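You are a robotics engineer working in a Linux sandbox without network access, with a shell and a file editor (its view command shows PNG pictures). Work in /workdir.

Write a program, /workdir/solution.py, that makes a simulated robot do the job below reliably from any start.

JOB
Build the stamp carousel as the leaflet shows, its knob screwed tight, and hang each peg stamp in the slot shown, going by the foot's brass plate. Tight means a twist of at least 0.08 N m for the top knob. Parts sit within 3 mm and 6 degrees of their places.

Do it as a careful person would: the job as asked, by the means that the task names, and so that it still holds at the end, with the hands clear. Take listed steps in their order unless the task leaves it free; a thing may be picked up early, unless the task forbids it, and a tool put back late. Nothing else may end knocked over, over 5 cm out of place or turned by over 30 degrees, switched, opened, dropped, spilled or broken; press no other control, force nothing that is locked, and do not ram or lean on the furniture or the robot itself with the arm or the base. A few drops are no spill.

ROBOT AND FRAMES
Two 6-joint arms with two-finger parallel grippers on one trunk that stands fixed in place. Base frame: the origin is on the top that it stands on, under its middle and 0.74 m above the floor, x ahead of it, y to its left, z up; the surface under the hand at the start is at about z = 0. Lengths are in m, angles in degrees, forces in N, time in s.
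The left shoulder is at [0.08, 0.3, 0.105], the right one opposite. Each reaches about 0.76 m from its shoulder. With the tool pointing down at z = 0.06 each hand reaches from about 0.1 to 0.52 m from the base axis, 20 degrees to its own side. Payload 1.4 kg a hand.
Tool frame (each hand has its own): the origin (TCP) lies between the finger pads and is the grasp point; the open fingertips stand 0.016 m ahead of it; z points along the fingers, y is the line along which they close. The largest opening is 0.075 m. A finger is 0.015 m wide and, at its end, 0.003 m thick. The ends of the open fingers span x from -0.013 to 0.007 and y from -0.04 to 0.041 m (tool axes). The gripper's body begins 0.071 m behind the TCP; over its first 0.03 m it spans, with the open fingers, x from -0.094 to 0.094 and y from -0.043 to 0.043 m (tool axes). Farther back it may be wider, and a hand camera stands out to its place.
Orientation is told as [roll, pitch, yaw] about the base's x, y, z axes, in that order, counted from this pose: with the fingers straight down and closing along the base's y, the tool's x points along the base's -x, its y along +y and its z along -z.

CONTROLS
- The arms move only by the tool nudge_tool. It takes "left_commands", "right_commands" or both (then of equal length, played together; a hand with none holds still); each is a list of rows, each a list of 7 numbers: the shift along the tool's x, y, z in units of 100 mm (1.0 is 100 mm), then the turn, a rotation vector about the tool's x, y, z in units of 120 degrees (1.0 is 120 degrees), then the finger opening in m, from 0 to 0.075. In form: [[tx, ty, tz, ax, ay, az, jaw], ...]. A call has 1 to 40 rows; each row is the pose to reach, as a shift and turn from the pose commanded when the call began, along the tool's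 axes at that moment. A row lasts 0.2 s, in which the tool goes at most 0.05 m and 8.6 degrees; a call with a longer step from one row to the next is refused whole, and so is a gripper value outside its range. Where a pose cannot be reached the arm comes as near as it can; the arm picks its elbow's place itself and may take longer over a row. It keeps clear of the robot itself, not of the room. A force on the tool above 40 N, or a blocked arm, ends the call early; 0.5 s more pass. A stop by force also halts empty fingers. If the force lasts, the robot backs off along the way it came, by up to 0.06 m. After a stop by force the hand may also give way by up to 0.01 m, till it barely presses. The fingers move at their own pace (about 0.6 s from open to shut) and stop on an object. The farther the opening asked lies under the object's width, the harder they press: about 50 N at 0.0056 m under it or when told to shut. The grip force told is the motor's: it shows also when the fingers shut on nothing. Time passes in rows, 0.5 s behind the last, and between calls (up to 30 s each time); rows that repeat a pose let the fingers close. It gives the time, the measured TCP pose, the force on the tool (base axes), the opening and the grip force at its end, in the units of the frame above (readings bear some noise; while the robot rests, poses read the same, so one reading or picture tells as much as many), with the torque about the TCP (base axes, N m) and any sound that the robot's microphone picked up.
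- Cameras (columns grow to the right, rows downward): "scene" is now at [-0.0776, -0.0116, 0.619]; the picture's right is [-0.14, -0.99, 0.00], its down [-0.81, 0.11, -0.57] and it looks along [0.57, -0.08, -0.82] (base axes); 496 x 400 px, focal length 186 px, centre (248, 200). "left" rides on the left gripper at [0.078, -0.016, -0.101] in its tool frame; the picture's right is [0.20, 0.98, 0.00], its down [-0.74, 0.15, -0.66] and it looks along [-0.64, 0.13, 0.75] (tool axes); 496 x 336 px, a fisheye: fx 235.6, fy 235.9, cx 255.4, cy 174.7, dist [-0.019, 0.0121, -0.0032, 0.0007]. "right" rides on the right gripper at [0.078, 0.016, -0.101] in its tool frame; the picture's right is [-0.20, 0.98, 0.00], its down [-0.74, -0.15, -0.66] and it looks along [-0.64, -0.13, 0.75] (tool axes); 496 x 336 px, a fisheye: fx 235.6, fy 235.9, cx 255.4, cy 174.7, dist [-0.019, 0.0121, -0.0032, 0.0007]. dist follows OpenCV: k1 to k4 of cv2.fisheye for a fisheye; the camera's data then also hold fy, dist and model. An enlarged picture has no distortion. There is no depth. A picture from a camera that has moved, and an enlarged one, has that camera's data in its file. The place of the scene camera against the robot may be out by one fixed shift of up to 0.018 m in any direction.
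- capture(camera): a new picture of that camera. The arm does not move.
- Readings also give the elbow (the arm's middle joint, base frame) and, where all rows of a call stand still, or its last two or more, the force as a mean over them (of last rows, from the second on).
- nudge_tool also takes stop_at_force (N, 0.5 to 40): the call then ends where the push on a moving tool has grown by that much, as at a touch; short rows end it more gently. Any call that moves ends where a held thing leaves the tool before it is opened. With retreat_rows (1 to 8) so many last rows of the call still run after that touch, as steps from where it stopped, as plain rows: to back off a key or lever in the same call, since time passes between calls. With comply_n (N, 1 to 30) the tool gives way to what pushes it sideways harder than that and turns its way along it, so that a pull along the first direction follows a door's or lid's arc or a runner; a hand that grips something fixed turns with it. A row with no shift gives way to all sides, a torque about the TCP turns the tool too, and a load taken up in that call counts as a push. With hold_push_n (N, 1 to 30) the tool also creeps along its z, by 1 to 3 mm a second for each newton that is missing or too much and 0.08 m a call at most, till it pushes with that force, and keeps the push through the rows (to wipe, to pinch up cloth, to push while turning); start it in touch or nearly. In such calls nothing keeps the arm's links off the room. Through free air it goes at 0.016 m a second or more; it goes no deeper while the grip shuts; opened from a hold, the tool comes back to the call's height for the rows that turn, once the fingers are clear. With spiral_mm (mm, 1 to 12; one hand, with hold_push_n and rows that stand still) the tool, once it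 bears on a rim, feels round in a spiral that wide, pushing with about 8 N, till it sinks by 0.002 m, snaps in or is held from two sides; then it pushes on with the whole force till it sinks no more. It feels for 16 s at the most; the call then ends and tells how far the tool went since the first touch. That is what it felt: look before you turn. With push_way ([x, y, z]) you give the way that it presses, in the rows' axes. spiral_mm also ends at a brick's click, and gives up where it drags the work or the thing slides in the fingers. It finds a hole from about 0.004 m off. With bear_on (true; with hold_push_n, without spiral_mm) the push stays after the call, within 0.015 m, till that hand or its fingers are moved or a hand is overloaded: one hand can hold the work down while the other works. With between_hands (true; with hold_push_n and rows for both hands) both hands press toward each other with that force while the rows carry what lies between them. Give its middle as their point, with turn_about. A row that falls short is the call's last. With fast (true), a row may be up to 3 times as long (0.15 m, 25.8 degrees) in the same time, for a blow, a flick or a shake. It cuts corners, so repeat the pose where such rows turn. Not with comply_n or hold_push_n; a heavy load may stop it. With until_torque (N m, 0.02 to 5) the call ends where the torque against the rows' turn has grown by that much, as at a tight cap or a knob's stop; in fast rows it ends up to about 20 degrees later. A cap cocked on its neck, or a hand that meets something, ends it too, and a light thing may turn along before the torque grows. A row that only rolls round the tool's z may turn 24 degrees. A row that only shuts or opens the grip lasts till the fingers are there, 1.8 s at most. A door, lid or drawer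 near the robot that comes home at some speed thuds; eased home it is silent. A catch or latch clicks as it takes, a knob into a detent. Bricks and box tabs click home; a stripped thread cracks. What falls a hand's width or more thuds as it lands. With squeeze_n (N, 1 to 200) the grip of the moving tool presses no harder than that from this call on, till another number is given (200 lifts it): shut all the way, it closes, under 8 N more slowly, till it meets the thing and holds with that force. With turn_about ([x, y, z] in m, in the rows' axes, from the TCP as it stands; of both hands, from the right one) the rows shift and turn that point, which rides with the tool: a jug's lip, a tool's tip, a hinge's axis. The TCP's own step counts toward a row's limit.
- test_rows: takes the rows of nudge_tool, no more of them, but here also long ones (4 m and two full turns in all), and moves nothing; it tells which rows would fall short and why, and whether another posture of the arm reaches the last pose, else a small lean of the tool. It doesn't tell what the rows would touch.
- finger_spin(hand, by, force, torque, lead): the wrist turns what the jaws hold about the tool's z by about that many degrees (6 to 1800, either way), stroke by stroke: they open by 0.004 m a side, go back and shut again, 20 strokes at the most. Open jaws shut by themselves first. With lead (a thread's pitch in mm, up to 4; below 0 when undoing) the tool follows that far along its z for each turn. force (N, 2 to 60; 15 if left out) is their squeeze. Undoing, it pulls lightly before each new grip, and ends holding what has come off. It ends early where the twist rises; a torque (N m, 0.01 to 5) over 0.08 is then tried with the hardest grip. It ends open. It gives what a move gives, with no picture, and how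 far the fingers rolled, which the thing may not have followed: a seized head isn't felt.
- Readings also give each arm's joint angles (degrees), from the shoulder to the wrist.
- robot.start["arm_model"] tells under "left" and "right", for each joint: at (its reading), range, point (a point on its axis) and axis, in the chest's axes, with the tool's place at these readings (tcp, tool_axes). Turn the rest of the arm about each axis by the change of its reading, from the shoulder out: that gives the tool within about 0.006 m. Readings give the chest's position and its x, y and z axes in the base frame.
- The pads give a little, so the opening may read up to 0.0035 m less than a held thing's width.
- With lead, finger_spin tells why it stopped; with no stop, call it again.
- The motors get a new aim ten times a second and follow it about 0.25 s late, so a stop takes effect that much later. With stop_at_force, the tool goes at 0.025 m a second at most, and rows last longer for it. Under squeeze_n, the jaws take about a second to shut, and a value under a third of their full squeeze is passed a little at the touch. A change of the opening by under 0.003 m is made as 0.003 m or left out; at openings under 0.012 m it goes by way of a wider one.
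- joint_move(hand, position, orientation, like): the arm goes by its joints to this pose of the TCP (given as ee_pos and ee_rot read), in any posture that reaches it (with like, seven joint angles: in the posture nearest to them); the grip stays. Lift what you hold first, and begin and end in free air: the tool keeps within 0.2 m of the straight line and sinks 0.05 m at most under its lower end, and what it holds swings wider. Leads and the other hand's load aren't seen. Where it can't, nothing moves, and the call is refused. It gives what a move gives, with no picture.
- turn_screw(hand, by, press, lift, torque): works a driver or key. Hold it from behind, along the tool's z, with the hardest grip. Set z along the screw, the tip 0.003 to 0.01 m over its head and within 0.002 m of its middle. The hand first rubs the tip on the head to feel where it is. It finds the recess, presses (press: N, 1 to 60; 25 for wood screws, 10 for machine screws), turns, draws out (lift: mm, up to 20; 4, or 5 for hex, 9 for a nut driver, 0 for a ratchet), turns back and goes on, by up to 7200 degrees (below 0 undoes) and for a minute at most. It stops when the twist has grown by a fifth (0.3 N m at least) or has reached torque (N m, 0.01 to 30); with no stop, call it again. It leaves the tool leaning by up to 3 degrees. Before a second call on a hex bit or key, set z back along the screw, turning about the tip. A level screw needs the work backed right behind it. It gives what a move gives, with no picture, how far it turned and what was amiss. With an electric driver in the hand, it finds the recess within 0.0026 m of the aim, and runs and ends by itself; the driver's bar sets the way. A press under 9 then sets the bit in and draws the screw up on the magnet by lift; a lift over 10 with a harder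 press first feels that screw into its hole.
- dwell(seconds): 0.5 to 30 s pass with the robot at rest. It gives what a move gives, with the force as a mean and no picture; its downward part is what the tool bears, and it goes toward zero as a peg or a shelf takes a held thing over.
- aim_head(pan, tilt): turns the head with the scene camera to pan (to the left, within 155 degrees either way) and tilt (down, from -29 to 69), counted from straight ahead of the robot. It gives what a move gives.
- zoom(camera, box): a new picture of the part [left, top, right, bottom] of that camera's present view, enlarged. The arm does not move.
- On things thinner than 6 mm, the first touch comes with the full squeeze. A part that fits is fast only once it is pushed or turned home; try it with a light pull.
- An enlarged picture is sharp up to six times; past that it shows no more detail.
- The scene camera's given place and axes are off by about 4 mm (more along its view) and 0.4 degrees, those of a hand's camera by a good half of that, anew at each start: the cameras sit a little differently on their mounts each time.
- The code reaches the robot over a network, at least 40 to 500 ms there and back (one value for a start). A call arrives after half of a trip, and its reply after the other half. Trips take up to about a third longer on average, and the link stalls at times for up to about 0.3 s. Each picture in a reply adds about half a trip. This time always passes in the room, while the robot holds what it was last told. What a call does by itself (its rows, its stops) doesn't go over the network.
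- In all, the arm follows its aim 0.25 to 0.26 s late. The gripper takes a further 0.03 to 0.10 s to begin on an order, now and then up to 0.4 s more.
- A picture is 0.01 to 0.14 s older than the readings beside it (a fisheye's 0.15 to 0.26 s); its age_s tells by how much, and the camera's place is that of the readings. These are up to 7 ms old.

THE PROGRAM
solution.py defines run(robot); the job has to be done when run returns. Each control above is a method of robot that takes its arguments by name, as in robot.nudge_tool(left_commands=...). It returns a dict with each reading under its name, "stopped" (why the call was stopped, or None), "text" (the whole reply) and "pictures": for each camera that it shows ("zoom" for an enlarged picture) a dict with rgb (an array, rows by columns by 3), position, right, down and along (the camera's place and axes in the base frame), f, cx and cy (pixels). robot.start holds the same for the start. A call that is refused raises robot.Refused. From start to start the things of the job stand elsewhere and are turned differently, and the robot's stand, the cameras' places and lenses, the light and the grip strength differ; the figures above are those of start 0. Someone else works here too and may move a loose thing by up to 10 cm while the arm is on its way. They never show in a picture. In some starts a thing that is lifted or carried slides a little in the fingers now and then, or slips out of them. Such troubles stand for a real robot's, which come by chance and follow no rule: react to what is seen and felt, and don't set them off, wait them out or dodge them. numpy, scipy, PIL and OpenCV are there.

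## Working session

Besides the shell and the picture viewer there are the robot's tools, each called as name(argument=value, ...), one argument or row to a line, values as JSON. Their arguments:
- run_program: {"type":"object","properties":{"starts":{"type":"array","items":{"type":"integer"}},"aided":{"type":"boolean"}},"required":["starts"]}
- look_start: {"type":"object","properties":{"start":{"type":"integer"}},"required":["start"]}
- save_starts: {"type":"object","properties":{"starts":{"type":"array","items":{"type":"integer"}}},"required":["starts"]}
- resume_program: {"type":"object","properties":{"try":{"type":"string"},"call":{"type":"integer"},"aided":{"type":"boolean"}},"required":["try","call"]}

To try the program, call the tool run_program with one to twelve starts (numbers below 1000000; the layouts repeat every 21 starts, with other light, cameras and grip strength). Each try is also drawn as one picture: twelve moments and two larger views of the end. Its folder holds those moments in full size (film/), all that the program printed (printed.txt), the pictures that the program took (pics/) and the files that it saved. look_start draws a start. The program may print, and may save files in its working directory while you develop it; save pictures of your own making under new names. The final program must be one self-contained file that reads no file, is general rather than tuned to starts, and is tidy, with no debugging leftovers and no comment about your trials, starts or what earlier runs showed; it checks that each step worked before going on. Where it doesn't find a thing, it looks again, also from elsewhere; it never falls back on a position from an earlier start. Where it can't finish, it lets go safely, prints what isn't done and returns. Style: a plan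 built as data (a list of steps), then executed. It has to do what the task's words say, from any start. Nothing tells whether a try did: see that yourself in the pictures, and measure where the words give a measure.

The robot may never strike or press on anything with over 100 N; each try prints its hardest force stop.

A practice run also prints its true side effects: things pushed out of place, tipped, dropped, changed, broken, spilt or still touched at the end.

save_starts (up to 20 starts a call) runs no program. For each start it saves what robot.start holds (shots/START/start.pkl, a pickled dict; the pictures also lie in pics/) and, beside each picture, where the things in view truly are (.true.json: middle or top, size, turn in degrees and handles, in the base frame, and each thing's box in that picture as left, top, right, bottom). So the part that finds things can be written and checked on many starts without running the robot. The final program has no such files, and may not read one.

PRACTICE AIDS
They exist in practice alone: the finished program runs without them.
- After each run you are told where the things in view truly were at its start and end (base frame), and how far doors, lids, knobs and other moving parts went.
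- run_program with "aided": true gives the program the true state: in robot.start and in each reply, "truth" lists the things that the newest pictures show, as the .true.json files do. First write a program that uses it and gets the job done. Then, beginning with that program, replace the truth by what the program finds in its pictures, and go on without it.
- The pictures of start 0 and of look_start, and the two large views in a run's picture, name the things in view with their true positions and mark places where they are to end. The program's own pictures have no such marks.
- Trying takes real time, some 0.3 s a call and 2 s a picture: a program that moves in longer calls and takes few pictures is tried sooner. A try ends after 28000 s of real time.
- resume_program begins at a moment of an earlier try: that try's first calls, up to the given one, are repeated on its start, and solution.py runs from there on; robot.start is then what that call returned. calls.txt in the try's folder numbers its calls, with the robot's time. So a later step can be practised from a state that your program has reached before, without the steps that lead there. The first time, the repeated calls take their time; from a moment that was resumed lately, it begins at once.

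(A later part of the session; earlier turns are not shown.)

View /workdir/runs/045_start114/film.png

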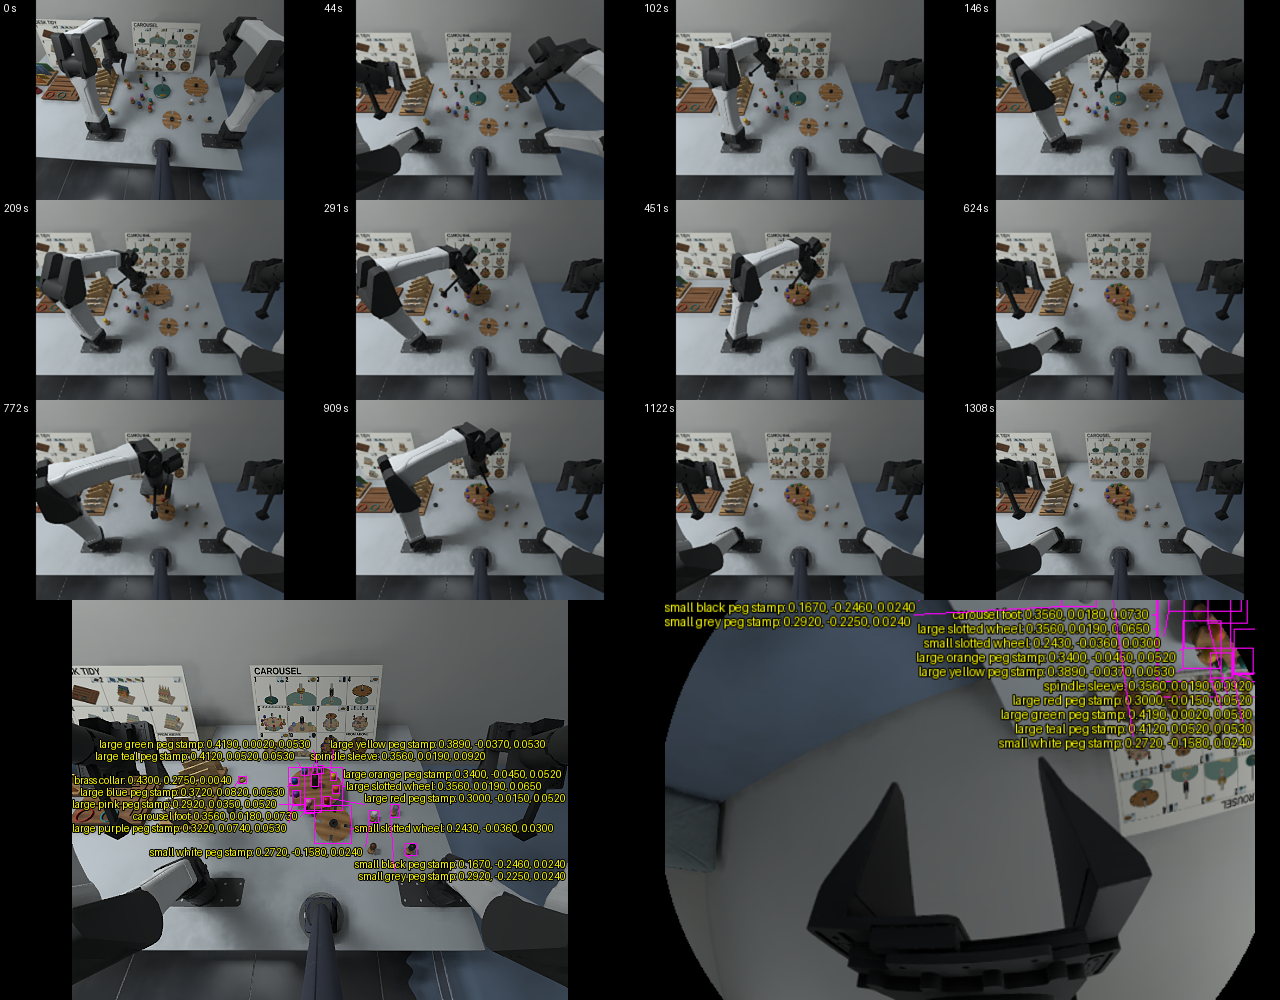

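```bash
cd /workdir && cat src/h_find.py src/b_shapes.py
```

```text
# ---------------------------------------------------------------- finding parts

WORK_AREA, CLUTTER_HEIGHT = ((0.07, 0.55), (-0.41, 0.41)), 0.105


def probes(part):
    """Points within the part's main pieces, by material, the most telling material first."""
    groups = {}
    for piece in part.shape:
        if piece.kind != 'mark' and piece.material not in ('steel', 'rubber') and piece.radius > 0.012:
            reach = np.abs(piece.points[:, :2]).max()
            rings = ((0.35, 0), (0.6, 0), (0.92, 0)) if reach > 0.03 else ((0.8, -0.7), (0.8, 0.7))
            groups[piece.material] = np.vstack([circle(out * reach, piece.centre[2] + up * piece.half_height, 10)
                                                for out, up in rings])
    if part.kind.endswith('stamp'):
        size = DIM[part.kind]
        groups['wood'] = np.vstack([groups['wood'], np.linspace(size['z2'] + 3, size['z3'] - 3, 10)[:, None] * MM * UP])
    return sorted(groups.items(), key=lambda item: (item[0] in ('white', 'grey'), item[0] == ('hub' if part.keyed else 'wood')))


def on_its_side(part):
    """The pose in which a part lies on the table over the origin, pointing along x."""
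    points = np.vstack([piece.points for piece in part.shape]) - part.middle * UP
    R = max((rot_y(angle) for angle in np.arange(88, 100) * DEG), key=lambda R: (points @ R[2]).min())
    return Pose(-(points @ R[2]).min() * UP, R) @ Pose(-part.middle * UP)


def on_its_head(part):
    return Pose(2 * part.middle * UP, rot_x(np.pi))


def toppled(part):
    """The poses in which a part can come to rest over the origin after a fall."""
    sides = [Pose(R=rot_z(angle)) @ on_its_side(part) for angle in np.arange(0, 360, 20) * DEG]
    return sides + [on_its_head(part)] * (part.name == 'knob')


class Finder:
    """Looks in one picture for parts whose place is not known."""

    def __init__(self, world, sighting, area):
        self.world, self.sighting, self.maps = world, sighting, {}
        self.area = table_grid(area, 3 * MM).reshape(-1, 3)
        self.search_on(None)

    def search_on(self, support):
        """Turns the search to the table (None) or to a part's disc, and notes which pixels are explained by what is known."""
        world, view = self.world, self.sighting.view
        self.camera, self.grid = world.camera(self.sighting.camera, view, world.belief.x)[0], self.area
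        if support:
            (middle, radius, half), place = cylinders_of(support)[0], world.pose(support).p
            self.grid = self.area[np.linalg.norm((self.area - place)[:, :2], axis=1) < radius] + (place[2] + middle + half) * UP
        bodies = {name: body[:2] for name, body in world.bodies(self.sighting.camera, world.belief.x).items()}
        self.taken = np.zeros((view.height, view.width), np.uint8)
        for outline in sorted(outlines(view, self.camera, bodies), key=lambda o: self.camera(o.pose(o.piece.centre))[2]):
            self.taken[outline.mask(view, 1) > 0] = not support or outline.piece is not support.shape[0]

    def suits(self, material, points):
        """How well the colours at each set of points suit the material, leaving out those that are hidden."""
        if material not in self.maps:
            white = 'white' if self.world.parts['grey'].known else 'lit'
            faces = dict(wood=['wood', 'rubber'], white=[white]).get(material, [material])
            self.maps[material] = np.max([likeness(self.sighting.image, face) for face in faces], 0).astype(np.float32)
        X = self.camera.inverse()(points)
        uv = self.sighting.view.project(X)
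        clear = (sample(self.taken, uv) == 0) & self.sighting.view.shows(uv) & (X[..., 2] > 0)
        return (sample(self.maps[material], uv) * clear).sum(-1) / np.maximum(clear.sum(-1), 0.5 * clear.shape[-1])

    def candidates(self, part, rests, count):
        """The poses at which the picture's colours suit the part best."""
        groups, found = probes(part), []
        for rest in rests:
            places, score = self.grid, 1.0
            for material, points in groups:
                score = score * self.suits(material, places[:, None] + rest(points))
                places, score = places[score > 0.08], score[score > 0.08]
            material, points = groups[0]
            middle = rest(points).mean(0)
            around = circle(np.linalg.norm(rest(points) - middle, axis=1).max() + 0.02, 0, 12)
            score = score * (1 - self.suits(material, places[:, None] + middle + around))
            found += [(score[i], rest.shifted(places[i])) for i in np.argsort(-score)[:300]]
        best, middle = [], groups[0][1].mean(0)
        for score, pose in sorted(found, key=lambda item: -item[0]):
            apart = (norm(pose(middle) - other(middle)) > 0.02 or pose.axis @ other.axis < 0.8 for other in best)
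            if len(best) < count and all(apart):
                best.append(pose)
        return best

    def turned_right(self, part, pose):
        """The foot with its plate, or a wheel with its slots, where the picture has them."""
        angles = np.arange(0, 360, 2) * DEG
        if part.name == 'foot':
            material, sign = 'brass', 1
            points = np.array([[x, y, DIM['foot']['h']] for x in (33, 43) for y in (-15, -8, 0, 8, 15)]) * MM
        else:
            slots, first, radius = SLOTS[part.name]
            material, sign = 'wood', -1
            points = np.array([(radius + more) * level(first + k * 2 * np.pi / slots) + 2 * MM * UP
                               for k in range(slots) for more in (0, 0.005, 0.01)])
        shifts = [vec(x, y, 0) * MM for x in (-4, -2, 0, 2, 4) for y in (-4, -2, 0, 2, 4)]
        turned_points = np.array([points @ rot_z(a).T for a in angles])
        score = sign * self.suits(material, pose.p + np.array(shifts)[:, None, None] + turned_points)
        return Pose(pose.p, rot_z(angles[cv2.blur(score.max(0)[None].astype(np.float32), (3, 1)).argmax()]))

    def tried(self, part, pose, expected=False):
        """How well the part suits the picture near this pose, and its best pose. Where it is `expected`, any edges will do."""
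        world = self.world
        world.lay(part, self.turned_right(part, pose) if part.keyed else pose, 3, 4 if part.keyed else 10)
        tally, pose = world.fit_alone(self.sighting, part)
        world.forget(part)
        colour = min(self.suits(material, pose(points)) for material, points in probes(part))
        plenty = max(12, 7 * MM * self.sighting.view.f[0] / norm(pose.p - self.camera.p))
        return (tally.share if expected else tally.likeness) * min(1, tally.count / plenty) * min(1, colour / 0.35), pose

    def clutter(self):
        """The faces (normal, offset) of a block round each large wooden thing that is no part of the job."""
        places = table_grid(((0.07, 0.62), (-0.52, 0.52)), 2 * MM)
        wood = (self.suits('wood', places[:, :, None]) > 0.3).astype(np.uint8)
        wood = cv2.morphologyEx(cv2.morphologyEx(wood, cv2.MORPH_OPEN, np.ones((3, 3))), cv2.MORPH_CLOSE, np.ones((5, 5)))
        count, labels = cv2.connectedComponents(wood)
        patches = [places[labels == k] for k in range(1, count)]
        return [ConvexHull(np.vstack([patch, patch + CLUTTER_HEIGHT * UP])).equations
                for patch in patches if len(patch) * (2 * MM) ** 2 > 0.01]

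    def guesses(self, part):
        """Scores and poses for a part. One that got lost may lie toppled, or on a disc, or at the seat it was bound for."""
        world = self.world
        discs = [disc for disc in world.parts.values() if part.strayed and disc.keyed and disc.known and not disc.held]
        for support in [None] + discs:
            self.search_on(support)
            for rests, count, bias in (([Pose()], 2 if part.keyed else 5, 0.02), (toppled(part), 10, 0))[:1 + part.strayed]:
                for score, pose in (self.tried(part, pose) for pose in self.candidates(part, rests, count)):
                    if not (support and Space(world).gaps(pose, skin_points(part)).min() < -3 * MM):
                        yield score + bias - 0.05 * bool(support), pose
        seat = world.bound_for.get(part)
        if seat and seat.parent.known:
            self.taken[:] = 0
            for place in seat.landings(part):
                yield self.tried(part, world.pose(seat.parent) @ place, expected=True)

    def ranking(self, part, earlier=()):
        """The guesses worth a second look, the best first. Given those of an `earlier` picture, it adds to their scores."""
        self.taken[:] = 0
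        again = [(score + more, pose) for score, pose in earlier for more, pose in [self.tried(part, pose)]]
        return sorted((guess for guess in again or self.guesses(part) if guess[0] > 0.4), key=lambda guess: -guess[0])

    def find(self, parts, least):
        """Places those parts in the world whose score is high enough. Returns doubtful places of those that got lost."""
        leads = []
        for part in sorted(parts, key=lambda part: part.name not in LARGE):
            guesses, places = self.ranking(part), []
            if guesses and guesses[0][0] > least:
                self.world.lay(part, guesses[0][1], 100, 20)
                self.world.measure(self.sighting, [part.name], aligned=True)
            elif part.last_place is not None:
                for place in (pose(part.middle * UP) for _, pose in guesses):
                    places += [place] * all(norm(place - other) > 0.03 for other in places)
                leads += [(part, place) for place in places[:3]]
        return leads
# ---------------------------------------------------------------- shapes of the parts (given in mm)

class Piece:
    """One simple solid of a part: convex ('hull'), a flat cut-out ('plate') or a flat patch ('mark').

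    A piece `facing` down shows only from below. Above its `crown` it is a glossy dome, whose outline is hard to see.
    Its true outline strays from the given one by its `roughness`.
    """

    def __init__(self, kind, material, points, thickness=0.0, facing=1, crown=np.inf, roughness=0.16):
        self.kind, self.material, self.facing, self.crown, self.roughness = kind, material, facing, crown * MM, roughness * MM
        self.points = np.array(points, float) * MM
        self.thickness = thickness * MM
        low, high = self.points.min(0), self.points.max(0)
        self.centre = (low + high) / 2
        self.radius = norm(high - low) / 2
        self.half_height = (high[2] - low[2]) / 2


def circle(radius, z, count=48):
    a = np.arange(count) * 2 * np.pi / count
    return np.c_[radius * np.cos(a), radius * np.sin(a), np.full(count, z)]


def square(side, z):
    return np.array([[x * side / 2, y * side / 2, z] for x, y in ((1, 1), (-1, 1), (-1, -1), (1, -1))])


def turned(material, profile, count=48, **traits):
    return Piece('hull', material, np.vstack([circle(r, z, count) for r, z in profile]), **traits)


def slotted_disc(radius, slots, first, width, inner, mouth, z):
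    points = []
    half, edge = width / 2, width / 2 + mouth
    rim = np.sqrt(radius ** 2 - edge ** 2)
    slot = np.array([[rim, -edge, z], [rim - mouth, -half, z], [inner, -half, z],
                     [inner, half, z], [rim - mouth, half, z], [rim, edge, z]])
    side = np.arcsin(edge / radius)
    for k in range(slots):
        a = first + k * 2 * np.pi / slots
        points += list(slot @ rot_z(a).T)
        for b in np.linspace(a + side, a + 2 * np.pi / slots - side, 72 // slots)[1:-1]:
            points.append(radius * level(b) + z * UP)
    return points


def foot_shape(d):
    return [turned('foot', [(d['R'], d['z0']), (d['R'], d['h'] - d['c']), (d['R'] - d['c2'], d['h'])], 96),
            Piece('mark', 'brass', [[d[x], side * d['w'], d['h']] for x, side in (('x1', 1), ('x0', 1), ('x0', -1), ('x1', -1))]),
            Piece('hull', 'steel', np.vstack([square(d['s'], d['h']), square(d['s'], d['z1']), square(d['s2'], d['z2'])])),
            turned('steel', [(d['r'], d['z2']), (d['r'], d['z3'] - 1), (d['r'] - 1, d['z3'])], 24)]


def ring_shape(material, d):
    return [turned(material, [(d['r'] - d['c'], 0), (d['r'], d['c']), (d['r'], d['h'] - d['c']), (d['r'] - d['c'], d['h'])]),
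            Piece('mark', 'hole', circle(d['b'], d['h'])), Piece('mark', 'hole', circle(d['b'], 0), facing=-1)]


def wheel_shape(slots, first, d):
    return [Piece('plate', 'wood', slotted_disc(d['R'], slots, first, d['w'], d['i'], d['m'], d['t']), d['t']),
            turned('hub', [(d['r'], d['t']), (d['r'], d['h'] - 0.5), (d['r'] - 0.5, d['h'])]),
            Piece('mark', 'hole', square(d['s'], d['h'])), Piece('mark', 'hole', square(d['s'], 0), facing=-1)]


def stamp_shape(colour, d):
    return [turned('wood', [(d['R'], d['z0']), (d['R'], d['z1']), (d['R'] * 0.6, d['z2'])]),
            turned('wood', [(d['n'], d['z2']), (d['n'], d['z3'])], 24),
            turned(colour, [(d['r'] - 0.7, d['z3']), (d['r'], d['z3'] + 0.9), (d['r'], d['z4']),
                            (0.83 * d['r'], d['z5'] - 1.8), (0.45 * d['r'], d['z5'])], crown=d['z4'] + 2),
            turned('rubber', [(d['R'] - 0.9, 0), (d['R'] - 0.9, d['z0'])], facing=-1)]


def knob_shape(d):
    return [turned('black', [(d['b'], 0), (d['b'], d['z0'])]),
            turned('black', [(d['b'], d['z0']), (d['r'], d['z1']), (d['r'], d['z2']), (d['t'], d['h'])], roughness=0.45),
            Piece('mark', 'hole', circle(d['hole'], 0, 24), facing=-1)]


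# The parts' radii, widths and heights, as the shapes above use them.
DIM = dict(
    foot=dict(R=56, h=12, z0=1.5, c=2.0, c2=3.0, x0=29.8, x1=46.2, w=19.3, s=8, z1=131.7, s2=5, z2=135.2, r=2.86, z3=146),
    collar=dict(r=13, h=8, c=0.6, b=6.7), sleeve=dict(r=10.3, h=36, c=0.5, b=6.65),
    lwheel=dict(R=83, w=9.6, i=61.4, m=3.4, t=4, r=11.8, h=18, s=8.6),
    swheel=dict(R=54.5, w=9.6, i=32.9, m=3.4, t=4, r=11.8, h=18, s=8.6),
    lstamp=dict(R=13.88, z0=2.1, z1=13.6, z2=15.5, n=4, z3=33.2, r=9.93, z4=46.5, z5=52.2),
    sstamp=dict(R=10, z0=1.8, z1=9.3, z2=11.2, n=4, z3=27.55, r=8.47, z4=40.6, z5=46.4),
    knob=dict(b=8.7, z0=6.1, r=12.9, z1=8, z2=20.8, t=10, h=24, hole=3.8))
LARGE = ('red', 'orange', 'yellow', 'green', 'teal', 'blue', 'purple', 'pink')
SMALL = ('white', 'black', 'grey', 'brown')
PART_NAMES = ('foot', 'lwheel', 'swheel', *LARGE, 'brown', 'black', 'grey', 'white',
              'collar1', 'collar2', 'sleeve1', 'sleeve2', 'knob')
# Number of slots, angle of the first from the square's side, and the radius at which a stamp hangs.
SLOTS = dict(lwheel=(8, np.pi / 8, 66 * MM), swheel=(4, 0.0, 37.6 * MM))


def kind_of(name):
    return 'lstamp' if name in LARGE else 'sstamp' if name in SMALL else name.rstrip('12')


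def shape_of(name):
    kind = kind_of(name)
    if kind in SLOTS:
        return wheel_shape(*SLOTS[kind][:2], DIM[kind])
    if kind in ('collar', 'sleeve'):
        return ring_shape('brass' if kind == 'collar' else 'black', DIM[kind])
    if kind in ('lstamp', 'sstamp'):
        return stamp_shape(name, DIM[kind])
    return foot_shape(DIM[kind]) if kind == 'foot' else knob_shape(DIM[kind])


def box(x, y, z):
    return Piece('hull', 'robot', [[a, b, c] for a in x for b in y for c in z])


# A finger in the tool's frame: (z, x of its back edge, thickness), and its silhouette in the hand's own camera.
FINGER_SECTIONS = ((16, -7, 2.8), (-12, -31, 7.6), (-36, -55, 17.5), (-54, -94, 27), (-70, -94, 28))
FINGER_RIM = ((5.9, 22.9, -49.6), (5.9, 14.6, -29.6), (5.9, 7.3, -11.6), (5.9, 5.9, -3.6), (5.9, 4.1, 6.4), (5.9, 2.7, 14.4),
              (3.6, 1.5, 18.2), (-2.4, 0, 15.7), (-9.8, 0.7, 13.4), (-16, 0.7, 6.4), (-24.7, 0.7, -5.6), (-33.9, 0.7, -19.6))


def finger_shape(side):
    rings = [[[x, side * y, z] for x in (back, 7) for y in (0, thick)] for z, back, thick in FINGER_SECTIONS]
    return [Piece('hull', 'robot', a + b) for a, b in zip(rings, rings[1:])]


def rim_shape(side):
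    return [Piece('rim', 'finger', np.array(FINGER_RIM) * [1, side, 1])]


def palm_shape(side):
    """The gripper's body, its motor and its camera."""
    return [box((-94, 7), (-43, 43), (-92, -62)), box((-96, -14), (-30, 30), (-200, -92)),
            box((-14, 74), (min(0, -16 * side) - 5, max(0, -16 * side) + 5), (-128, -112)),
            box((72, 104), (-18 * side - 15, -18 * side + 15), (-128, -96))]
```

```bash
cd /workdir && sed -n 352,412p runs/045_start114/dev.txt | cut -c1-130 | grep "see\|move left" | head -40; cat t55.py; cat mont.py
```

```text
324 move left 17 t=494.5 at=[162.6 -41.5  78.4] miss=[-0.9 -0.5 -1.5  0.2 -0.1 -0.2] w=38.6 F=[-0.4, -0.1, 0.3] T=[0.0, -0.01, 0.0
325 see left full n=307 low= dtool=[-0.5  1.3 -2.8  0.6 -0.3 -0.3]
326 move left 7 t=496.8 at=[162.6 -40.7  40.7] miss=[-1.5 -1.4 -0.4  0.1  0.2 -0.2] w=38.6 F=[-1.1, 0.3, 0.3] T=[0.01, 0.0, -0.03]
327 see left zoom n=220 low= dtool=[ 1.4  0.7 -1.7  0.3 -0.1 -0. ]
328 move left 4 t=498.4 at=[161.2 -41.7  25. ] miss=[ 0.4 -0.  -0.9  0.   0.1  0.1] w=38.6 F=[-0.5, 0.3, 0.6] T=[0.03, -0.01, -0.0
329 move left 3 t=499.6 at=[161.7 -41.7  23.2] miss=[0.  0.2 0.4 0.1 0.  0. ] w=38.6 F=[-0.1, 1.2, 1.2] T=[-0.01, 0.0, -0.03]  
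330 move left 3 t=501.5 at=[161.3 -41.9  23.5] miss=[0.4 0.2 0.1 0.  0.  0.1] w=22.6 F=[0.0, -1.0, 0.0] T=[0.02, 0.0, 0.03]  
331 move left 6 t=503.3 at=[161.5 -42.   63.3] miss=[ 0.  -0.   1.1 -0.2  0.   0. ] w=22.6 F=[-0.4, 0.4, -0.8] T=[0.0, 0.01, 0.01]
333 move left 19 t=506.2 at=[241.5 -28.9 191.1] miss=[117.1  55.   -4.1   0.1  -1.3   7.5] w=0.0 F=[-0.3, -0.8, -0.1] T=[0.0, -0.0
334 move left 3 t=509.1 at=[241.3 -29.  191.1] miss=[ 0.5  0.2  0.  -0.1 -0.   0.1] w=10.1 F=[0.2, 1.0, 0.5] T=[-0.01, -0.03, -0.0
335 move left 7 t=511.1 at=[242.4 -29.3 230.7] miss=[-0.9  0.3  0.4  0.2  0.1 -0. ] w=10.1 F=[-1.0, 0.5, -0.7] T=[0.0, 0.0, -0.03]
336 move left 19 t=515.5 at=[219.2 360.5 252.5] miss=[ 0.7 -0.7 -2.5 -0.4  0.1  0.2] w=10.1 F=[0.2, -0.1, 1.4] T=[-0.02, -0.03, -0
342 see scene zoom n=454 low=
344 see right full n=130 low=foot:0.36/23 dtool=[ 0.3 -1.1  0.1 -0.2 -0.2 -0.1]
346 move left 10 t=528.9 at=[239.7 219.6 188.7] miss=[ 0.4  0.4  1.2  0.2 -0.  -0.4] w=74.9 F=[-0.2, -0.7, -0.3] T=[0.01, -0.04, -
347 see left full n=126 low= dtool=[-0.  -0.4  0.9 -0.3 -0.1 -0.1]
349 move left 8 t=533.0 at=[391.4 179.3 189.2] miss=[-1.3  1.1  0.  -0.   0.1 -0. ] w=74.9 F=[-1.6, 0.1, -0.3] T=[0.0, -0.01, 0.03
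350 see left full n=138 low= dtool=[ 0.5 -0.1  1.1 -0.1 -0.   0. ]
352 move left 15 t=538.8 at=[358.4  91.2 208.8] miss=[ 1.1 -1.1  0.1 -0.1 -0.1  0.2] w=74.9 F=[1.0, 0.6, -0.6] T=[0.01, 0.02, -0.0
353 see left full n=109 low= dtool=[-0.6 -1.1  0.7 -0.1  0.  -0.1]
354 move left 8 t=541.8 at=[230.3  20.3 189.1] miss=[ 0.2  0.7  0.3 -0.1 -0.2 -0. ] w=74.9 F=[1.4, 0.1, 0.3] T=[0.02, -0.05, 0.01]
355 see left full n=161 low= dtool=[-1.1 -0.3 -0.4  0.3  0.1 -0.2]
357 move left 13 t=546.7 at=[211.  120.6 181. ] miss=[-0.  -0.2 -0.7  0.1 -0.1 -0.2] w=74.9 F=[-0.7, 0.0, -1.8] T=[-0.02, -0.02, 0
358 see left full n=126 low= dtool=[-0.3 -0.2 -0.1  0.2 -0.1  0.1]
360 move left 15 t=552.0 at=[217.8 359.8 250.4] miss=[ 2.6  0.2 -0.3 -0.1  0.   0.2] w=74.9 F=[-0.9, 0.3, -0.6] T=[-0.03, 0.01, -0
362 see right full n=93 low=foot:0.35/12 dtool=[-0.1  0.2  0.7  0.3 -0.2 -0.1]
365 see right full n=94 low=foot:0.52/10 dtool=[ 0.1  0.2  0.6  0.1  0.  -0.1]
368 see right full n=93 low= dtool=[-0.2  1.   0.4  0.2 -0.  -0. ]
370 see right full n=143 low=foot:0.60/15 dtool=[-0.8  0.8 -0.4 -0.1  0.1  0.1]
373 see right full n=109 low=foot:0.48/11 dtool=[ 0.2 -0.6 -0.  -0.1 -0.1 -0. ]
376 move left 23 t=583.4 at=[430.4  46.2  87. ] miss=[-2.7 -2.3  1.2 -0.2 -0.   0.1] w=74.9 F=[2.0, -1.5, -0.4] T=[0.0, 0.02, -0.0
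from lib import *
ims=[]
for a in sys.argv[1:]:
    run,n=a.split(':'); R=Replay(run); first=int(open(R.dir+'/first.txt').read()) if os.path.exists(R.dir+'/first.txt') else 0
    im=list(R.reply(int(n)-first)['pictures'].values())[0]['rgb'][:,:,::-1]; im=(255*(im/255.)**0.8).astype('u1')
    ims.append(cv2.copyMakeBorder(im,0,496-im.shape[0],0,496-im.shape[1],0))
while len(ims)%3 and len(ims)>3: ims.append(0*ims[0])
cv2.imwrite('o.png',np.vstack([np.hstack(ims[i:i+3]) for i in range(0,len(ims),3)]))
import sys,cv2,numpy as np
def mont(out,files,cols=3,scale=1.0,label=True):
    ims=[]
    for f in files:
        im=cv2.imread(f) if isinstance(f,str) else f
        if scale!=1: im=cv2.resize(im,None,fx=scale,fy=scale,interpolation=cv2.INTER_CUBIC if scale>1 else cv2.INTER_AREA)
        im=im.copy()
        if label and isinstance(f,str): cv2.putText(im,f.split('/')[-1][:-4],(3,14),0,0.45,(0,255,255),1)
        ims.append(im)
    H=max(i.shape[0] for i in ims); W=max(i.shape[1] for i in ims)
    rows=(len(ims)+cols-1)//cols
    o=np.zeros((H*rows,W*cols,3),np.uint8)
    for k,i in enumerate(ims):
        o[k//cols*H:k//cols*H+i.shape[0],k%cols*W:k%cols*W+i.shape[1]]=i
    cv2.imwrite(out,o)
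def plot(series,xl,yl,size=(420,260),title='',line=False,yt=None):
    W,H=size; im=np.full((H,W,3),255,np.uint8)
    P=lambda x,y:(int((x-xl[0])/(xl[1]-xl[0])*(W-1)),int((1-(np.clip(y,*yl)-yl[0])/(yl[1]-yl[0]))*(H-1)))
    for y in (np.linspace(yl[0],yl[1],9) if yt is None else yt): cv2.line(im,P(xl[0],y),P(xl[1],y),(220,220,220)); cv2.putText(im,'%.2g'%y,P(xl[0],y),0,0.3,(0,0,0))
    cv2.line(im,P(0,yl[0]),P(0,yl[1]),(200,200,200))
    for (xs,ys),c in zip(series,[(255,0,0),(0,0,255),(0,150,0),(0,0,0)]):
        pts=[P(x,y) for x,y in zip(xs,ys)]
        for p in pts: cv2.circle(im,p,2,c,-1)
        if line and pts: cv2.polylines(im,[np.array(pts)],False,c)
    cv2.putText(im,title,(40,14),0,0.45,(0,0,0)); cv2.rectangle(im,(0,0),(W-1,H-1),(0,0,0)); return im
if __name__=='__main__':
    mont(sys.argv[1],sys.argv[4:],int(sys.argv[2]),float(sys.argv[3]))
```

```bash
cd /workdir && python3 t55.py 045_start114:337 045_start114:338 045_start114:341 045_start114:355 045_start114:358 045_start114:370; cat src/d_match.py; sed -n 1,204p src/e_belief.py
```

```text
# ---------------------------------------------------------------- colours and edges

# Colours as shares of the table's colour in the same camera.
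COLOUR = dict(foot=(0.33, 0.54, 0.49), brass=(0.82, 0.64, 0.27), wood=(0.80, 0.58, 0.38), steel=(0.7, 0.7, 0.7),
              hole=(0.1, 0.1, 0.1), black=(0.22, 0.22, 0.23), finger=(0.27, 0.27, 0.27), hub=(0.22, 0.21, 0.21),
              red=(0.87, 0.26, 0.24), orange=(0.99, 0.50, 0.21), yellow=(1.0, 0.80, 0.22), green=(0.27, 0.62, 0.32),
              teal=(0.21, 0.61, 0.60), blue=(0.25, 0.38, 0.75), purple=(0.49, 0.31, 0.68), pink=(0.98, 0.58, 0.69),
              white=(1.13, 1.10, 1.05), lit=(1.13, 1.10, 1.05), grey=(0.6, 0.6, 0.61), brown=(0.44, 0.29, 0.20),
              rubber=(0.56, 0.28, 0.24), olive=(0.18, 0.24, 0.11))
BRIGHTNESS = dict(hole=(0.0, 1.0), black=(0.0, 0.36), hub=(0.0, 0.4), finger=(0.0, 0.42), steel=(0.25, 1.6), white=(0.33, 2.0),
                  lit=(0.85, 2.0), grey=(0.36, 0.75), wood=(0.27, 1.1), brown=(0.15, 0.42), rubber=(0.12, 0.6))
GLOSSY = LARGE + ('brown', 'foot', 'brass')


def likeness(rgb, material):
    """0 to 1: how well these colours (shares of the table's) suit the material. Brass is olive where it mirrors the foot."""
    plain = colour_match(rgb, material)
    return np.maximum(plain, colour_match(rgb, 'olive')) if material == 'brass' else plain


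def colour_match(rgb, material):
    """0 to 1: how well these colours suit one named colour, in light or shade."""
    light = rgb.mean(-1)
    r, g, b = COLOUR[material]
    mean = (r + g + b) / 3
    low, high = BRIGHTNESS.get(material, (0.5 * mean, 1.7 * mean))
    cost = (np.maximum(low - light, 0) ** 2 + np.maximum(light - high, 0) ** 2) / 0.07 ** 2
    if material == 'hole':
        return np.exp(-0.5 * cost)
    scale = 1 / (light + 0.15)
    u, v = (rgb[..., 0] - rgb[..., 1]) * scale, (rgb[..., 2] - rgb[..., 1]) * scale
    tint = vec(r - g, b - g) / mean
    strength = norm(tint)
    if strength < 0.1:
        return np.exp(-0.5 * (cost + (u * u + v * v) / (0.16 if material == 'hub' else 0.07) ** 2))
    along = (u * tint[0] + v * tint[1]) / strength
    across = (u * tint[1] - v * tint[0]) / strength
    due = strength * light * scale
    off = np.maximum(np.maximum((0.35 if material == 'foot' else 0.8) * due - along, along - 1.3 * due), 0)
    return np.exp(-0.5 * (cost + (off ** 2 + across ** 2) / (0.04 + 0.04 * strength) ** 2))


def contrast(a, b):
    """Difference of two colours, in which tint counts more than shading."""
    d = a - b
    grey = d.mean(-1)
    return np.sqrt(grey ** 2 + 2.5 * np.sum((d - grey[..., None]) ** 2, -1))


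def edge_merit(inside, outside, material, core=None, least=0.03):
    """0 to 1: how well two colours suit an edge of this material. Gloss hides the colour at a rim, but not at its `core`."""
    step = contrast(inside, outside) / (0.25 + 0.5 * (inside.mean(-1) + outside.mean(-1)))
    suits = likeness(inside, material) if core is None else np.maximum(likeness(inside, material), 0.7 * likeness(core, material))
    merit = step ** 2 / (step ** 2 + 0.08 ** 2) * (least + (1 - least) * suits)
    if material == 'hole':
        return merit * (inside.mean(-1) < outside.mean(-1))
    if material == 'white':
        return merit * np.where(inside.mean(-1) > outside.mean(-1), 1.0, 0.4)
    return merit if material in ('steel', 'grey') else merit * (1 - 0.75 * likeness(outside, material))


def edge_candidates(image, uv, normal, material, reach, depth, keep=3):
    """Offsets along each normal at which an edge of the material may lie, and their merits."""
    steps = np.arange(-reach - 3, reach + 4)
    line = uv[:, None] + steps[:, None] * normal[:, None]
    side = 1.2 * normal[:, None, ::-1] * [1, -1]
    profile = (sample(image, line) + sample(image, line + side) + sample(image, line - side)) / 3
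    slope = contrast(profile[:, 2:], profile[:, :-2])[:, 1:-1]
    left, middle, right = slope[:, :-2], slope[:, 1:-1], slope[:, 2:]
    core = sample(image, line[:, 3:-3] - (depth[:, None] * normal)[:, None]) if material in GLOSSY else None
    merit = edge_merit((profile[:, :-6] + profile[:, 1:-5]) / 2, (profile[:, 6:] + profile[:, 5:-1]) / 2, material, core,
                       0.25 if reach <= 6 else 0.03)
    strongest = cv2.dilate(slope.astype(np.float32), np.ones((1, 9), np.uint8))[:, 1:-1]
    merit *= ((middle >= left) & (middle > right)) * (middle / np.maximum(strongest, 1e-6))
    offset = steps[3:-3] + 0.5 * (right - left) / np.maximum(2 * middle - left - right, 1e-6)
    best = np.argsort(-merit, 1)[:, :keep]
    merit = np.take_along_axis(merit, best, 1)
    return np.where(merit > 0, np.take_along_axis(offset, best, 1), 0.0), merit


# ---------------------------------------------------------------- estimation

def covariance(sigma):
    """A list of standard deviations as a covariance matrix; a matrix stays as it is."""
    sigma = np.asarray(sigma, float)
    return sigma if sigma.ndim == 2 else np.diag(sigma ** 2)


class Belief:
    """Named blocks of unknowns with one joint Gaussian."""

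    def __init__(self):
        self.x, self.P, self.at = np.zeros(0), np.zeros((0, 0)), {}

    def reset(self, name, sigma, value=0.0):
        """Starts a block anew, independent of all else."""
        if name not in self.at:
            self.at[name] = slice(len(self.x), len(self.x) + len(sigma))
            self.x, self.P = np.pad(self.x, (0, len(sigma))), np.pad(self.P, (0, len(sigma)))
        at = self.at[name]
        self.x[at], self.P[at], self.P[:, at] = value, 0.0, 0.0
        self.P[at, at] = covariance(sigma)

    def loosened(self, sigmas):
        """The covariance with more doubt in these blocks, given as {name: sigma}."""
        P = self.P.copy()
        for name, sigma in sigmas.items():
            P[self.at[name], self.at[name]] += covariance(sigma)
        return P

    def loosen(self, name, sigma):
        self.P = self.loosened({name: sigma})

    def fade(self, name, share, sigma):
        """Keeps only this share of what is known of a block whose lasting spread is `sigma`."""
        at = self.at[name]
        self.x[at] *= share
        self.P[at] *= share
        self.P[:, at] *= share
        self.loosen(name, np.asarray(sigma) * np.sqrt(1 - share ** 2))


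def conditioned(x, P, H, g):
    """Mean and covariance after evidence with information H and pull g, both taken at x."""
    used = np.flatnonzero(np.abs(H).sum(0) > 0)
    if not len(used):
        return x, P
    H = H[np.ix_(used, used)]
    gain = np.linalg.solve((np.eye(len(used)) + H @ P[np.ix_(used, used)]).T, P[:, used].T).T
    P = P - gain @ H @ P[used]
    return x + gain @ g[used], (P + P.T) / 2


class Tally:
    """How many samples of a body's outline a picture confirms, contradicts and leaves in doubt.

    `share` is that of the samples with an edge. `likeness` gives half for the edge's colour and half for its closeness.
    """

    def __init__(self, found=0.0, against=0.0, vague=0.0, alike=0.0):
        self.found, self.against, self.count = found, against, found + against + vague
        self.share, self.likeness = found / max(self.count, 1e-9), alike / max(self.count, 1e-9)


class Trace:
    """The outline samples of one body in one picture, and how they move with the unknowns."""

    def __init__(self, view, name, pieces, camera, camera_slopes, pose, pose_slopes):
        self.name, self.pieces = name, pieces
        self.uv, self.normal, X, self.glossy = (np.concatenate([getattr(o, key)[o.free] for o in pieces])
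                                                for key in ('uv', 'normal', 'X', 'glossy'))
        self.material = np.concatenate([[o.piece.material] * o.free.sum() for o in pieces])
        self.weight = np.concatenate([np.full(o.free.sum(), min(1.0, o.spacing / 6)) for o in pieces])
        scale = view.f[0] / np.linalg.norm(X, axis=1)
        roughness = np.concatenate([np.full(o.free.sum(), o.piece.roughness) for o in pieces])
        self.blur, self.depth = np.maximum(1.0, roughness * scale), np.maximum(2.5, 2.2 * MM * scale)
        self.leeway, swell = np.maximum(0.9, 0.4 * MM * scale), np.maximum(0.25, SWELL_DOUBT * scale)
        self.swellings = np.array([swell * (self.material == material) for material in np.unique(self.material)]
                                  + [8 * swell * self.glossy]).T
        lens = np.stack([(view.project(X + 1e-6 * e) - self.uv) / 1e-6 for e in np.eye(3)], -1) @ camera.R.T
        arm = camera(X) - pose.p
        self.flow = np.concatenate([lens, np.cross(arm[:, None], lens)], -1)
        self.J = np.einsum('ni,nij->nj', self.normal, self.flow)
        carried = camera_slopes.copy()
        carried[:3] -= skew(pose.p - camera.p) @ camera_slopes[3:]
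        self.A = pose_slopes - carried

    def spread(self, P):
        """Root mean square doubt of the samples' places, in pixels."""
        flow = self.flow.reshape(-1, 6)
        return float(np.sqrt(max(np.mean(np.sum(flow @ (self.A @ P @ self.A.T) * flow, 1)), 0)))

    def search(self, image, reach):
        count = len(self.uv)
        self.offset, self.merit, self.alien = np.zeros((count, 3)), np.zeros((count, 3)), np.zeros(count, bool)
        inside = sample(image, self.uv - self.depth[:, None] * self.normal)
        for material in np.unique(self.material):
            mine = self.material == material
            self.offset[mine], self.merit[mine] = edge_candidates(image, self.uv[mine], self.normal[mine], material, reach,
                                                                  self.depth[mine])
            self.alien[mine] = likeness(inside[mine], material) < (0 if material == 'steel' else 0.03)
        self.alien &= ~self.glossy

    def tally(self):
        found = self.support > 0.15
        vague = np.where((self.material == 'steel') | self.glossy, 0.15, 0.5)
        alike = found * ((self.merit.max(1) > 0.3) + np.exp(-0.5 * (self.nearest / self.leeway) ** 2)) / 2
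        return Tally(*(self.weight @ kind for kind in (found, ~found & self.alien, vague * (~found & ~self.alien), alike)))

    def evidence(self, step, blur):
        """Information and pull on the unknowns from the edges near the outline moved by `step`."""
        miss, blur = self.offset - (self.J @ (self.A @ step))[:, None], np.maximum(self.blur, blur)
        fit = self.merit * np.exp(-0.5 * (miss / blur[:, None]) ** 2)
        self.support, self.nearest = fit.max(1), np.where(self.merit > 0.1, np.abs(miss), np.inf).min(1)
        share = fit / (fit.sum(1, keepdims=True) + 0.08)
        weight = share.sum(1)
        target = (share * self.offset).sum(1) / np.maximum(weight, 1e-9)
        weight = weight * self.weight / (0.55 * blur) ** 2
        J = np.c_[self.J, self.swellings]
        H, g = J.T @ (weight[:, None] * J), J.T @ (weight * target)
        kept = np.linalg.inv(np.eye(len(H)) + H * np.r_[MODEL_DOUBT ** 2, np.ones(len(H) - 6)])
        H, g = (kept @ H)[:6, :6], (kept @ g)[:6]
        return self.A.T @ ((H + H.T) / 2) @ self.A, self.A.T @ g


# What a single picture cannot settle about one body: its shift and turn, and a swelling of its outline.
MODEL_DOUBT, SWELL_DOUBT = np.repeat([0.12 * MM, 0.2 * DEG], 3), 0.1 * MM


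def coarse_search(image, traces, P):
    """Tries the widest ways in which the outlines may be off. Gives the best step and the doubt that is left."""
    most = 900 / max(len(traces), 6)
    picks = [np.unique(np.linspace(0, len(t.uv) - 1, int(np.clip(t.weight.sum(), 6, most))).astype(int)) for t in traces]
    flow = np.concatenate([t.flow[k] @ t.A for t, k in zip(traces, picks)])
    uv, normal, material = (np.concatenate([getattr(t, key)[k] for t, k in zip(traces, picks)])
                            for key in ('uv', 'normal', 'material'))
    used = np.flatnonzero(np.abs(flow).sum((0, 1)) > 0)
    flow, step = flow[:, :, used], np.zeros(len(P))
    for _ in range(5):
        values, vectors = np.linalg.eigh(P[np.ix_(used, used)])
        root = vectors * np.sqrt(np.maximum(values, 0))
        _, size, ways = np.linalg.svd(flow.reshape(-1, len(used)) @ root / np.sqrt(len(uv)), full_matrices=False)
        if size[0] < 2.5:
            break
        pitch = max(2.0, (np.prod(np.maximum(6 * size[:3], 3)) / 2500) ** (1 / 3), 6 * size[0] / 36)
        axes = [np.arange(-int(3 * s / pitch), int(3 * s / pitch) + 1) * pitch / max(s, 1e-9) for s in size[:3]]
        grid = np.stack(np.meshgrid(*axes), -1).reshape(-1, len(axes))
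        grid = grid[np.sum(grid ** 2, 1) < 3.2 ** 2]
        modes = root @ ways[:len(axes)].T
        places = uv + flow @ step[used] + np.einsum('nik,hk->hni', flow @ modes, grid)
        score = -0.25 * np.sum(grid ** 2, 1)
        for kind in np.unique(material):
            mine = material == kind
            across = max(2.0, 0.7 * pitch) * normal[mine]
            merit = edge_merit(sample(image, places[:, mine] - across), sample(image, places[:, mine] + across), kind)
            score += merit.sum(1) * (0.4 if kind in ('steel', 'grey', 'hole') else 1.0)
        reading = np.zeros((len(axes), len(P)))
        reading[:, used] = np.linalg.pinv(root).T.dot(ways[:len(axes)].T).T
        step = step + P @ reading.T @ grid[score.argmax()]
        P = conditioned(step, P, reading.T @ (((size[:3] / (0.6 * pitch)) ** 2)[:, None] * reading), np.zeros(len(P)))[1]
    return step, P


def fit_picture(x0, P0, view, image, camera_of, bodies_of, measured, aligned=False):
    """Fits the outlines of the `measured` bodies to a picture; `aligned` ones need no wide search.

    camera_of(x) gives the camera's pose and slopes; bodies_of(x) gives {name: (shape, pose, slopes)}.
    Returns the new mean and covariance, and a tally for each body in sight.
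    """
    def traces_at(x):
        camera, camera_slopes = camera_of(x)
        bodies = bodies_of(x)
        seen = outlines(view, camera, {name: body[:2] for name, body in bodies.items()})
        traces = []
        for name in measured:
            pieces = [o for o in seen if o.name == name and o.free.any()]
            if sum(o.free.sum() for o in pieces) >= 8:
                traces.append(Trace(view, name, pieces, camera, camera_slopes, *bodies[name][1:]))
        return traces

    x, P, doubt = x0, P0, P0
    traces = traces_at(x)
    if not aligned and any(t.spread(P) > 2.5 for t in traces):
        step, doubt = coarse_search(image, traces, P)
        x = x + step
        traces = traces_at(x)
    for widest, blurs in ((14, (1.0, 0.7, 0.5, 0.35, 0.25)), (5, (0.5, 0.35, 0.25)), (3, (0.3, 0.0, 0.0)))[aligned:]:
        if not traces:
            return x0, P0, {}
        reach = [int(min(3 * t.spread(doubt) + 2, widest - 1) + min(np.median(t.blur) ** 1.5, 2 * np.median(t.blur)))
                 for t in traces]
        for trace, r in zip(traces, reach):
            trace.search(image, r)
        found = x
        for share in blurs:
            parts = [t.evidence(found - x, 0.6 * r * share) for t, r in zip(traces, reach)]
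            H, g = sum(p[0] for p in parts), sum(p[1] for p in parts)
            found, P = conditioned(x0, P0, H, g + H @ (x - x0))
        x, last = found, traces
        if widest > 3:
            traces = traces_at(x)
    return x, P, {t.name: t.tally() for t in last}
```

View /workdir/o.png

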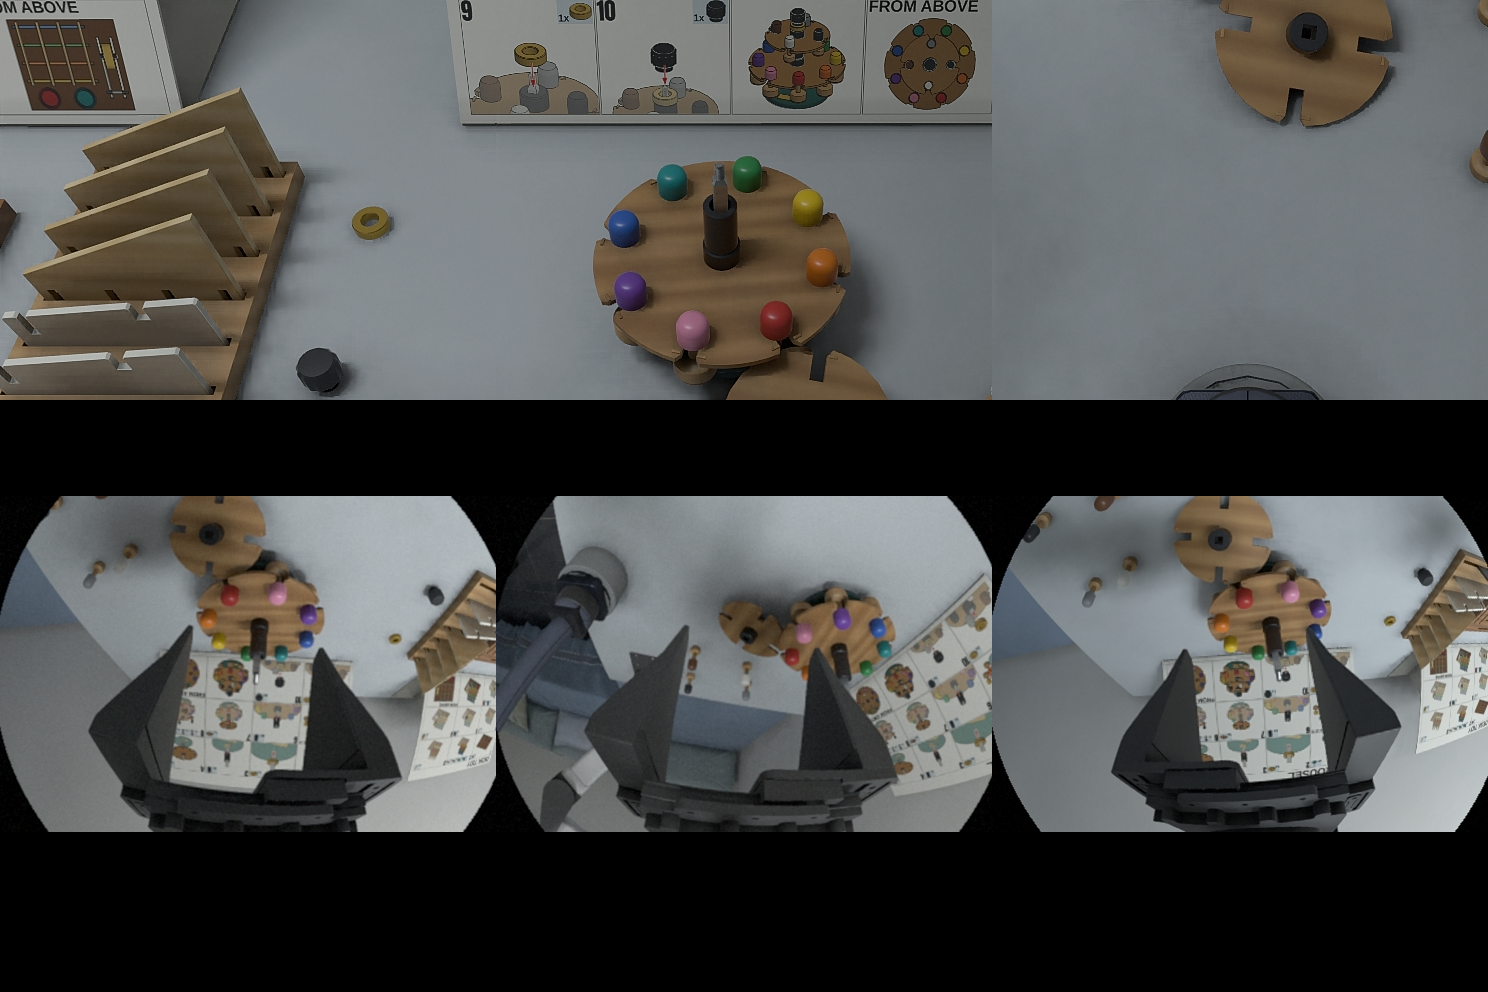

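```bash
cd /workdir && grep -n "def upright" -A4 src/*.py; grep -n "strayed\|spins_on_table\|upright(" src/*.py dev.py | cut -c1-170; cat t99.py | head -20
```

```text
src/a_geom.py:126:def upright(pose):
src/a_geom.py-127-    return pose.axis[2] > 0.5
src/a_geom.py-128-
src/a_geom.py-129-
src/a_geom.py:126:def upright(pose):
src/g_world.py:38:    def strayed(self):
src/g_world.py:143:        """Notes that a part rests on the table. One that has strayed into a neighbour may be propped on it."""
src/g_world.py:144:        propped = part.strayed and Space(self, [part]).gaps(pose.shifted(3 * MM * UP), skin_points(part)).min() < 0
src/h_find.py:128:        discs = [disc for disc in world.parts.values() if part.strayed and disc.keyed and disc.known and not disc.held]
src/h_find.py:131:            for rests, count, bias in (([Pose()], 2 if part.keyed else 5, 0.02), (toppled(part), 10, 0))[:1 + part.strayed]:
src/j_grips.py:46:        return grips if upright(pose) else [Grip(arm, part, on_its_head(part) @ grip.on_part, grip.width) for grip in grips]
src/j_grips.py:54:def spins_on_table(pose):
src/j_grips.py:103:    out, spins = way_out(world, part, space), spins_on_table(pose)
src/j_grips.py:222:        self.parent, self.space, self.home, self.spins = None, space, home, spins_on_table(home)
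src/j_grips.py:225:        return super().price(grip) if upright(self.home) else 4.0 * grip.by_ends
src/l_look.py:134:        views = self.viewpoints(middle, [part]) if part.strayed and part not in self.steady else []
src/n_plan.py:127:        if upright(pose):
src/n_plan.py:188:        if upright(place) and norm(nearest.p - place.p) < 4 * MM and nearest.p[2] < seat.home.p[2] + 1 * MM:
dev.py:139:    if part.strayed and r: note('  rank',part.name,' '.join(f'{s:.2f}@{p(part.middle*UP)*1e3}{p.axis}' for s,p in r[:3]))
from lib import *
run='041_start73'; R=Replay(run); ims=[]
for n in (76,80,83,86):
    pass
def st(n):
    m=max(k for k in snaps(run) if k<=n and R.log[k-1][0]=='capture'); w,s,_=snapshot(run,m); w.measure(s)
    return w,(s if m==n else w.sighting(s.camera,View(R.reply(n)['pictures']['zoom'])))
if __name__=='__main__':
  print([(i+1,e[0][:4]) for i,e in enumerate(R.log) if 8<i<16 or 78<i<92])
  for n in map(int,sys.argv[1:]):
    w,z=st(n); c=w.parts['collar2']; w.forget(c); c.last_place=0*UP
    F=Finder(w,z,vec(.343,.037)[:,None]+vec(-.045,.045)); g=F.ranking(c); print(n,[(round(s,2),(p(c.middle*UP)*1e3).round()) for s,p in g[:2]])
    p=g[0][1] if g else Pose([.343,.037,.012],rot_z(0.64))@on_its_side(c)
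    w.lay(c,p,0,0); im=verdicts(w,z,['collar2']); raw=(255*(z.view.rgb[:,:,::-1]/255.)**0.6).astype('u1')
    u=z.view.project(w.camera(z.camera,z.view,w.belief.x)[0].inverse()(p(c.middle*UP))); M=np.array([[1.6,0,180-1.6*u[0]],[0,1.6,180-1.6*u[1]]])
    ims.append(np.vstack([cv2.warpAffine(i,M,(360,360)) for i in (raw,im)]))
  cv2.imwrite('o.png',np.hstack(ims))
```

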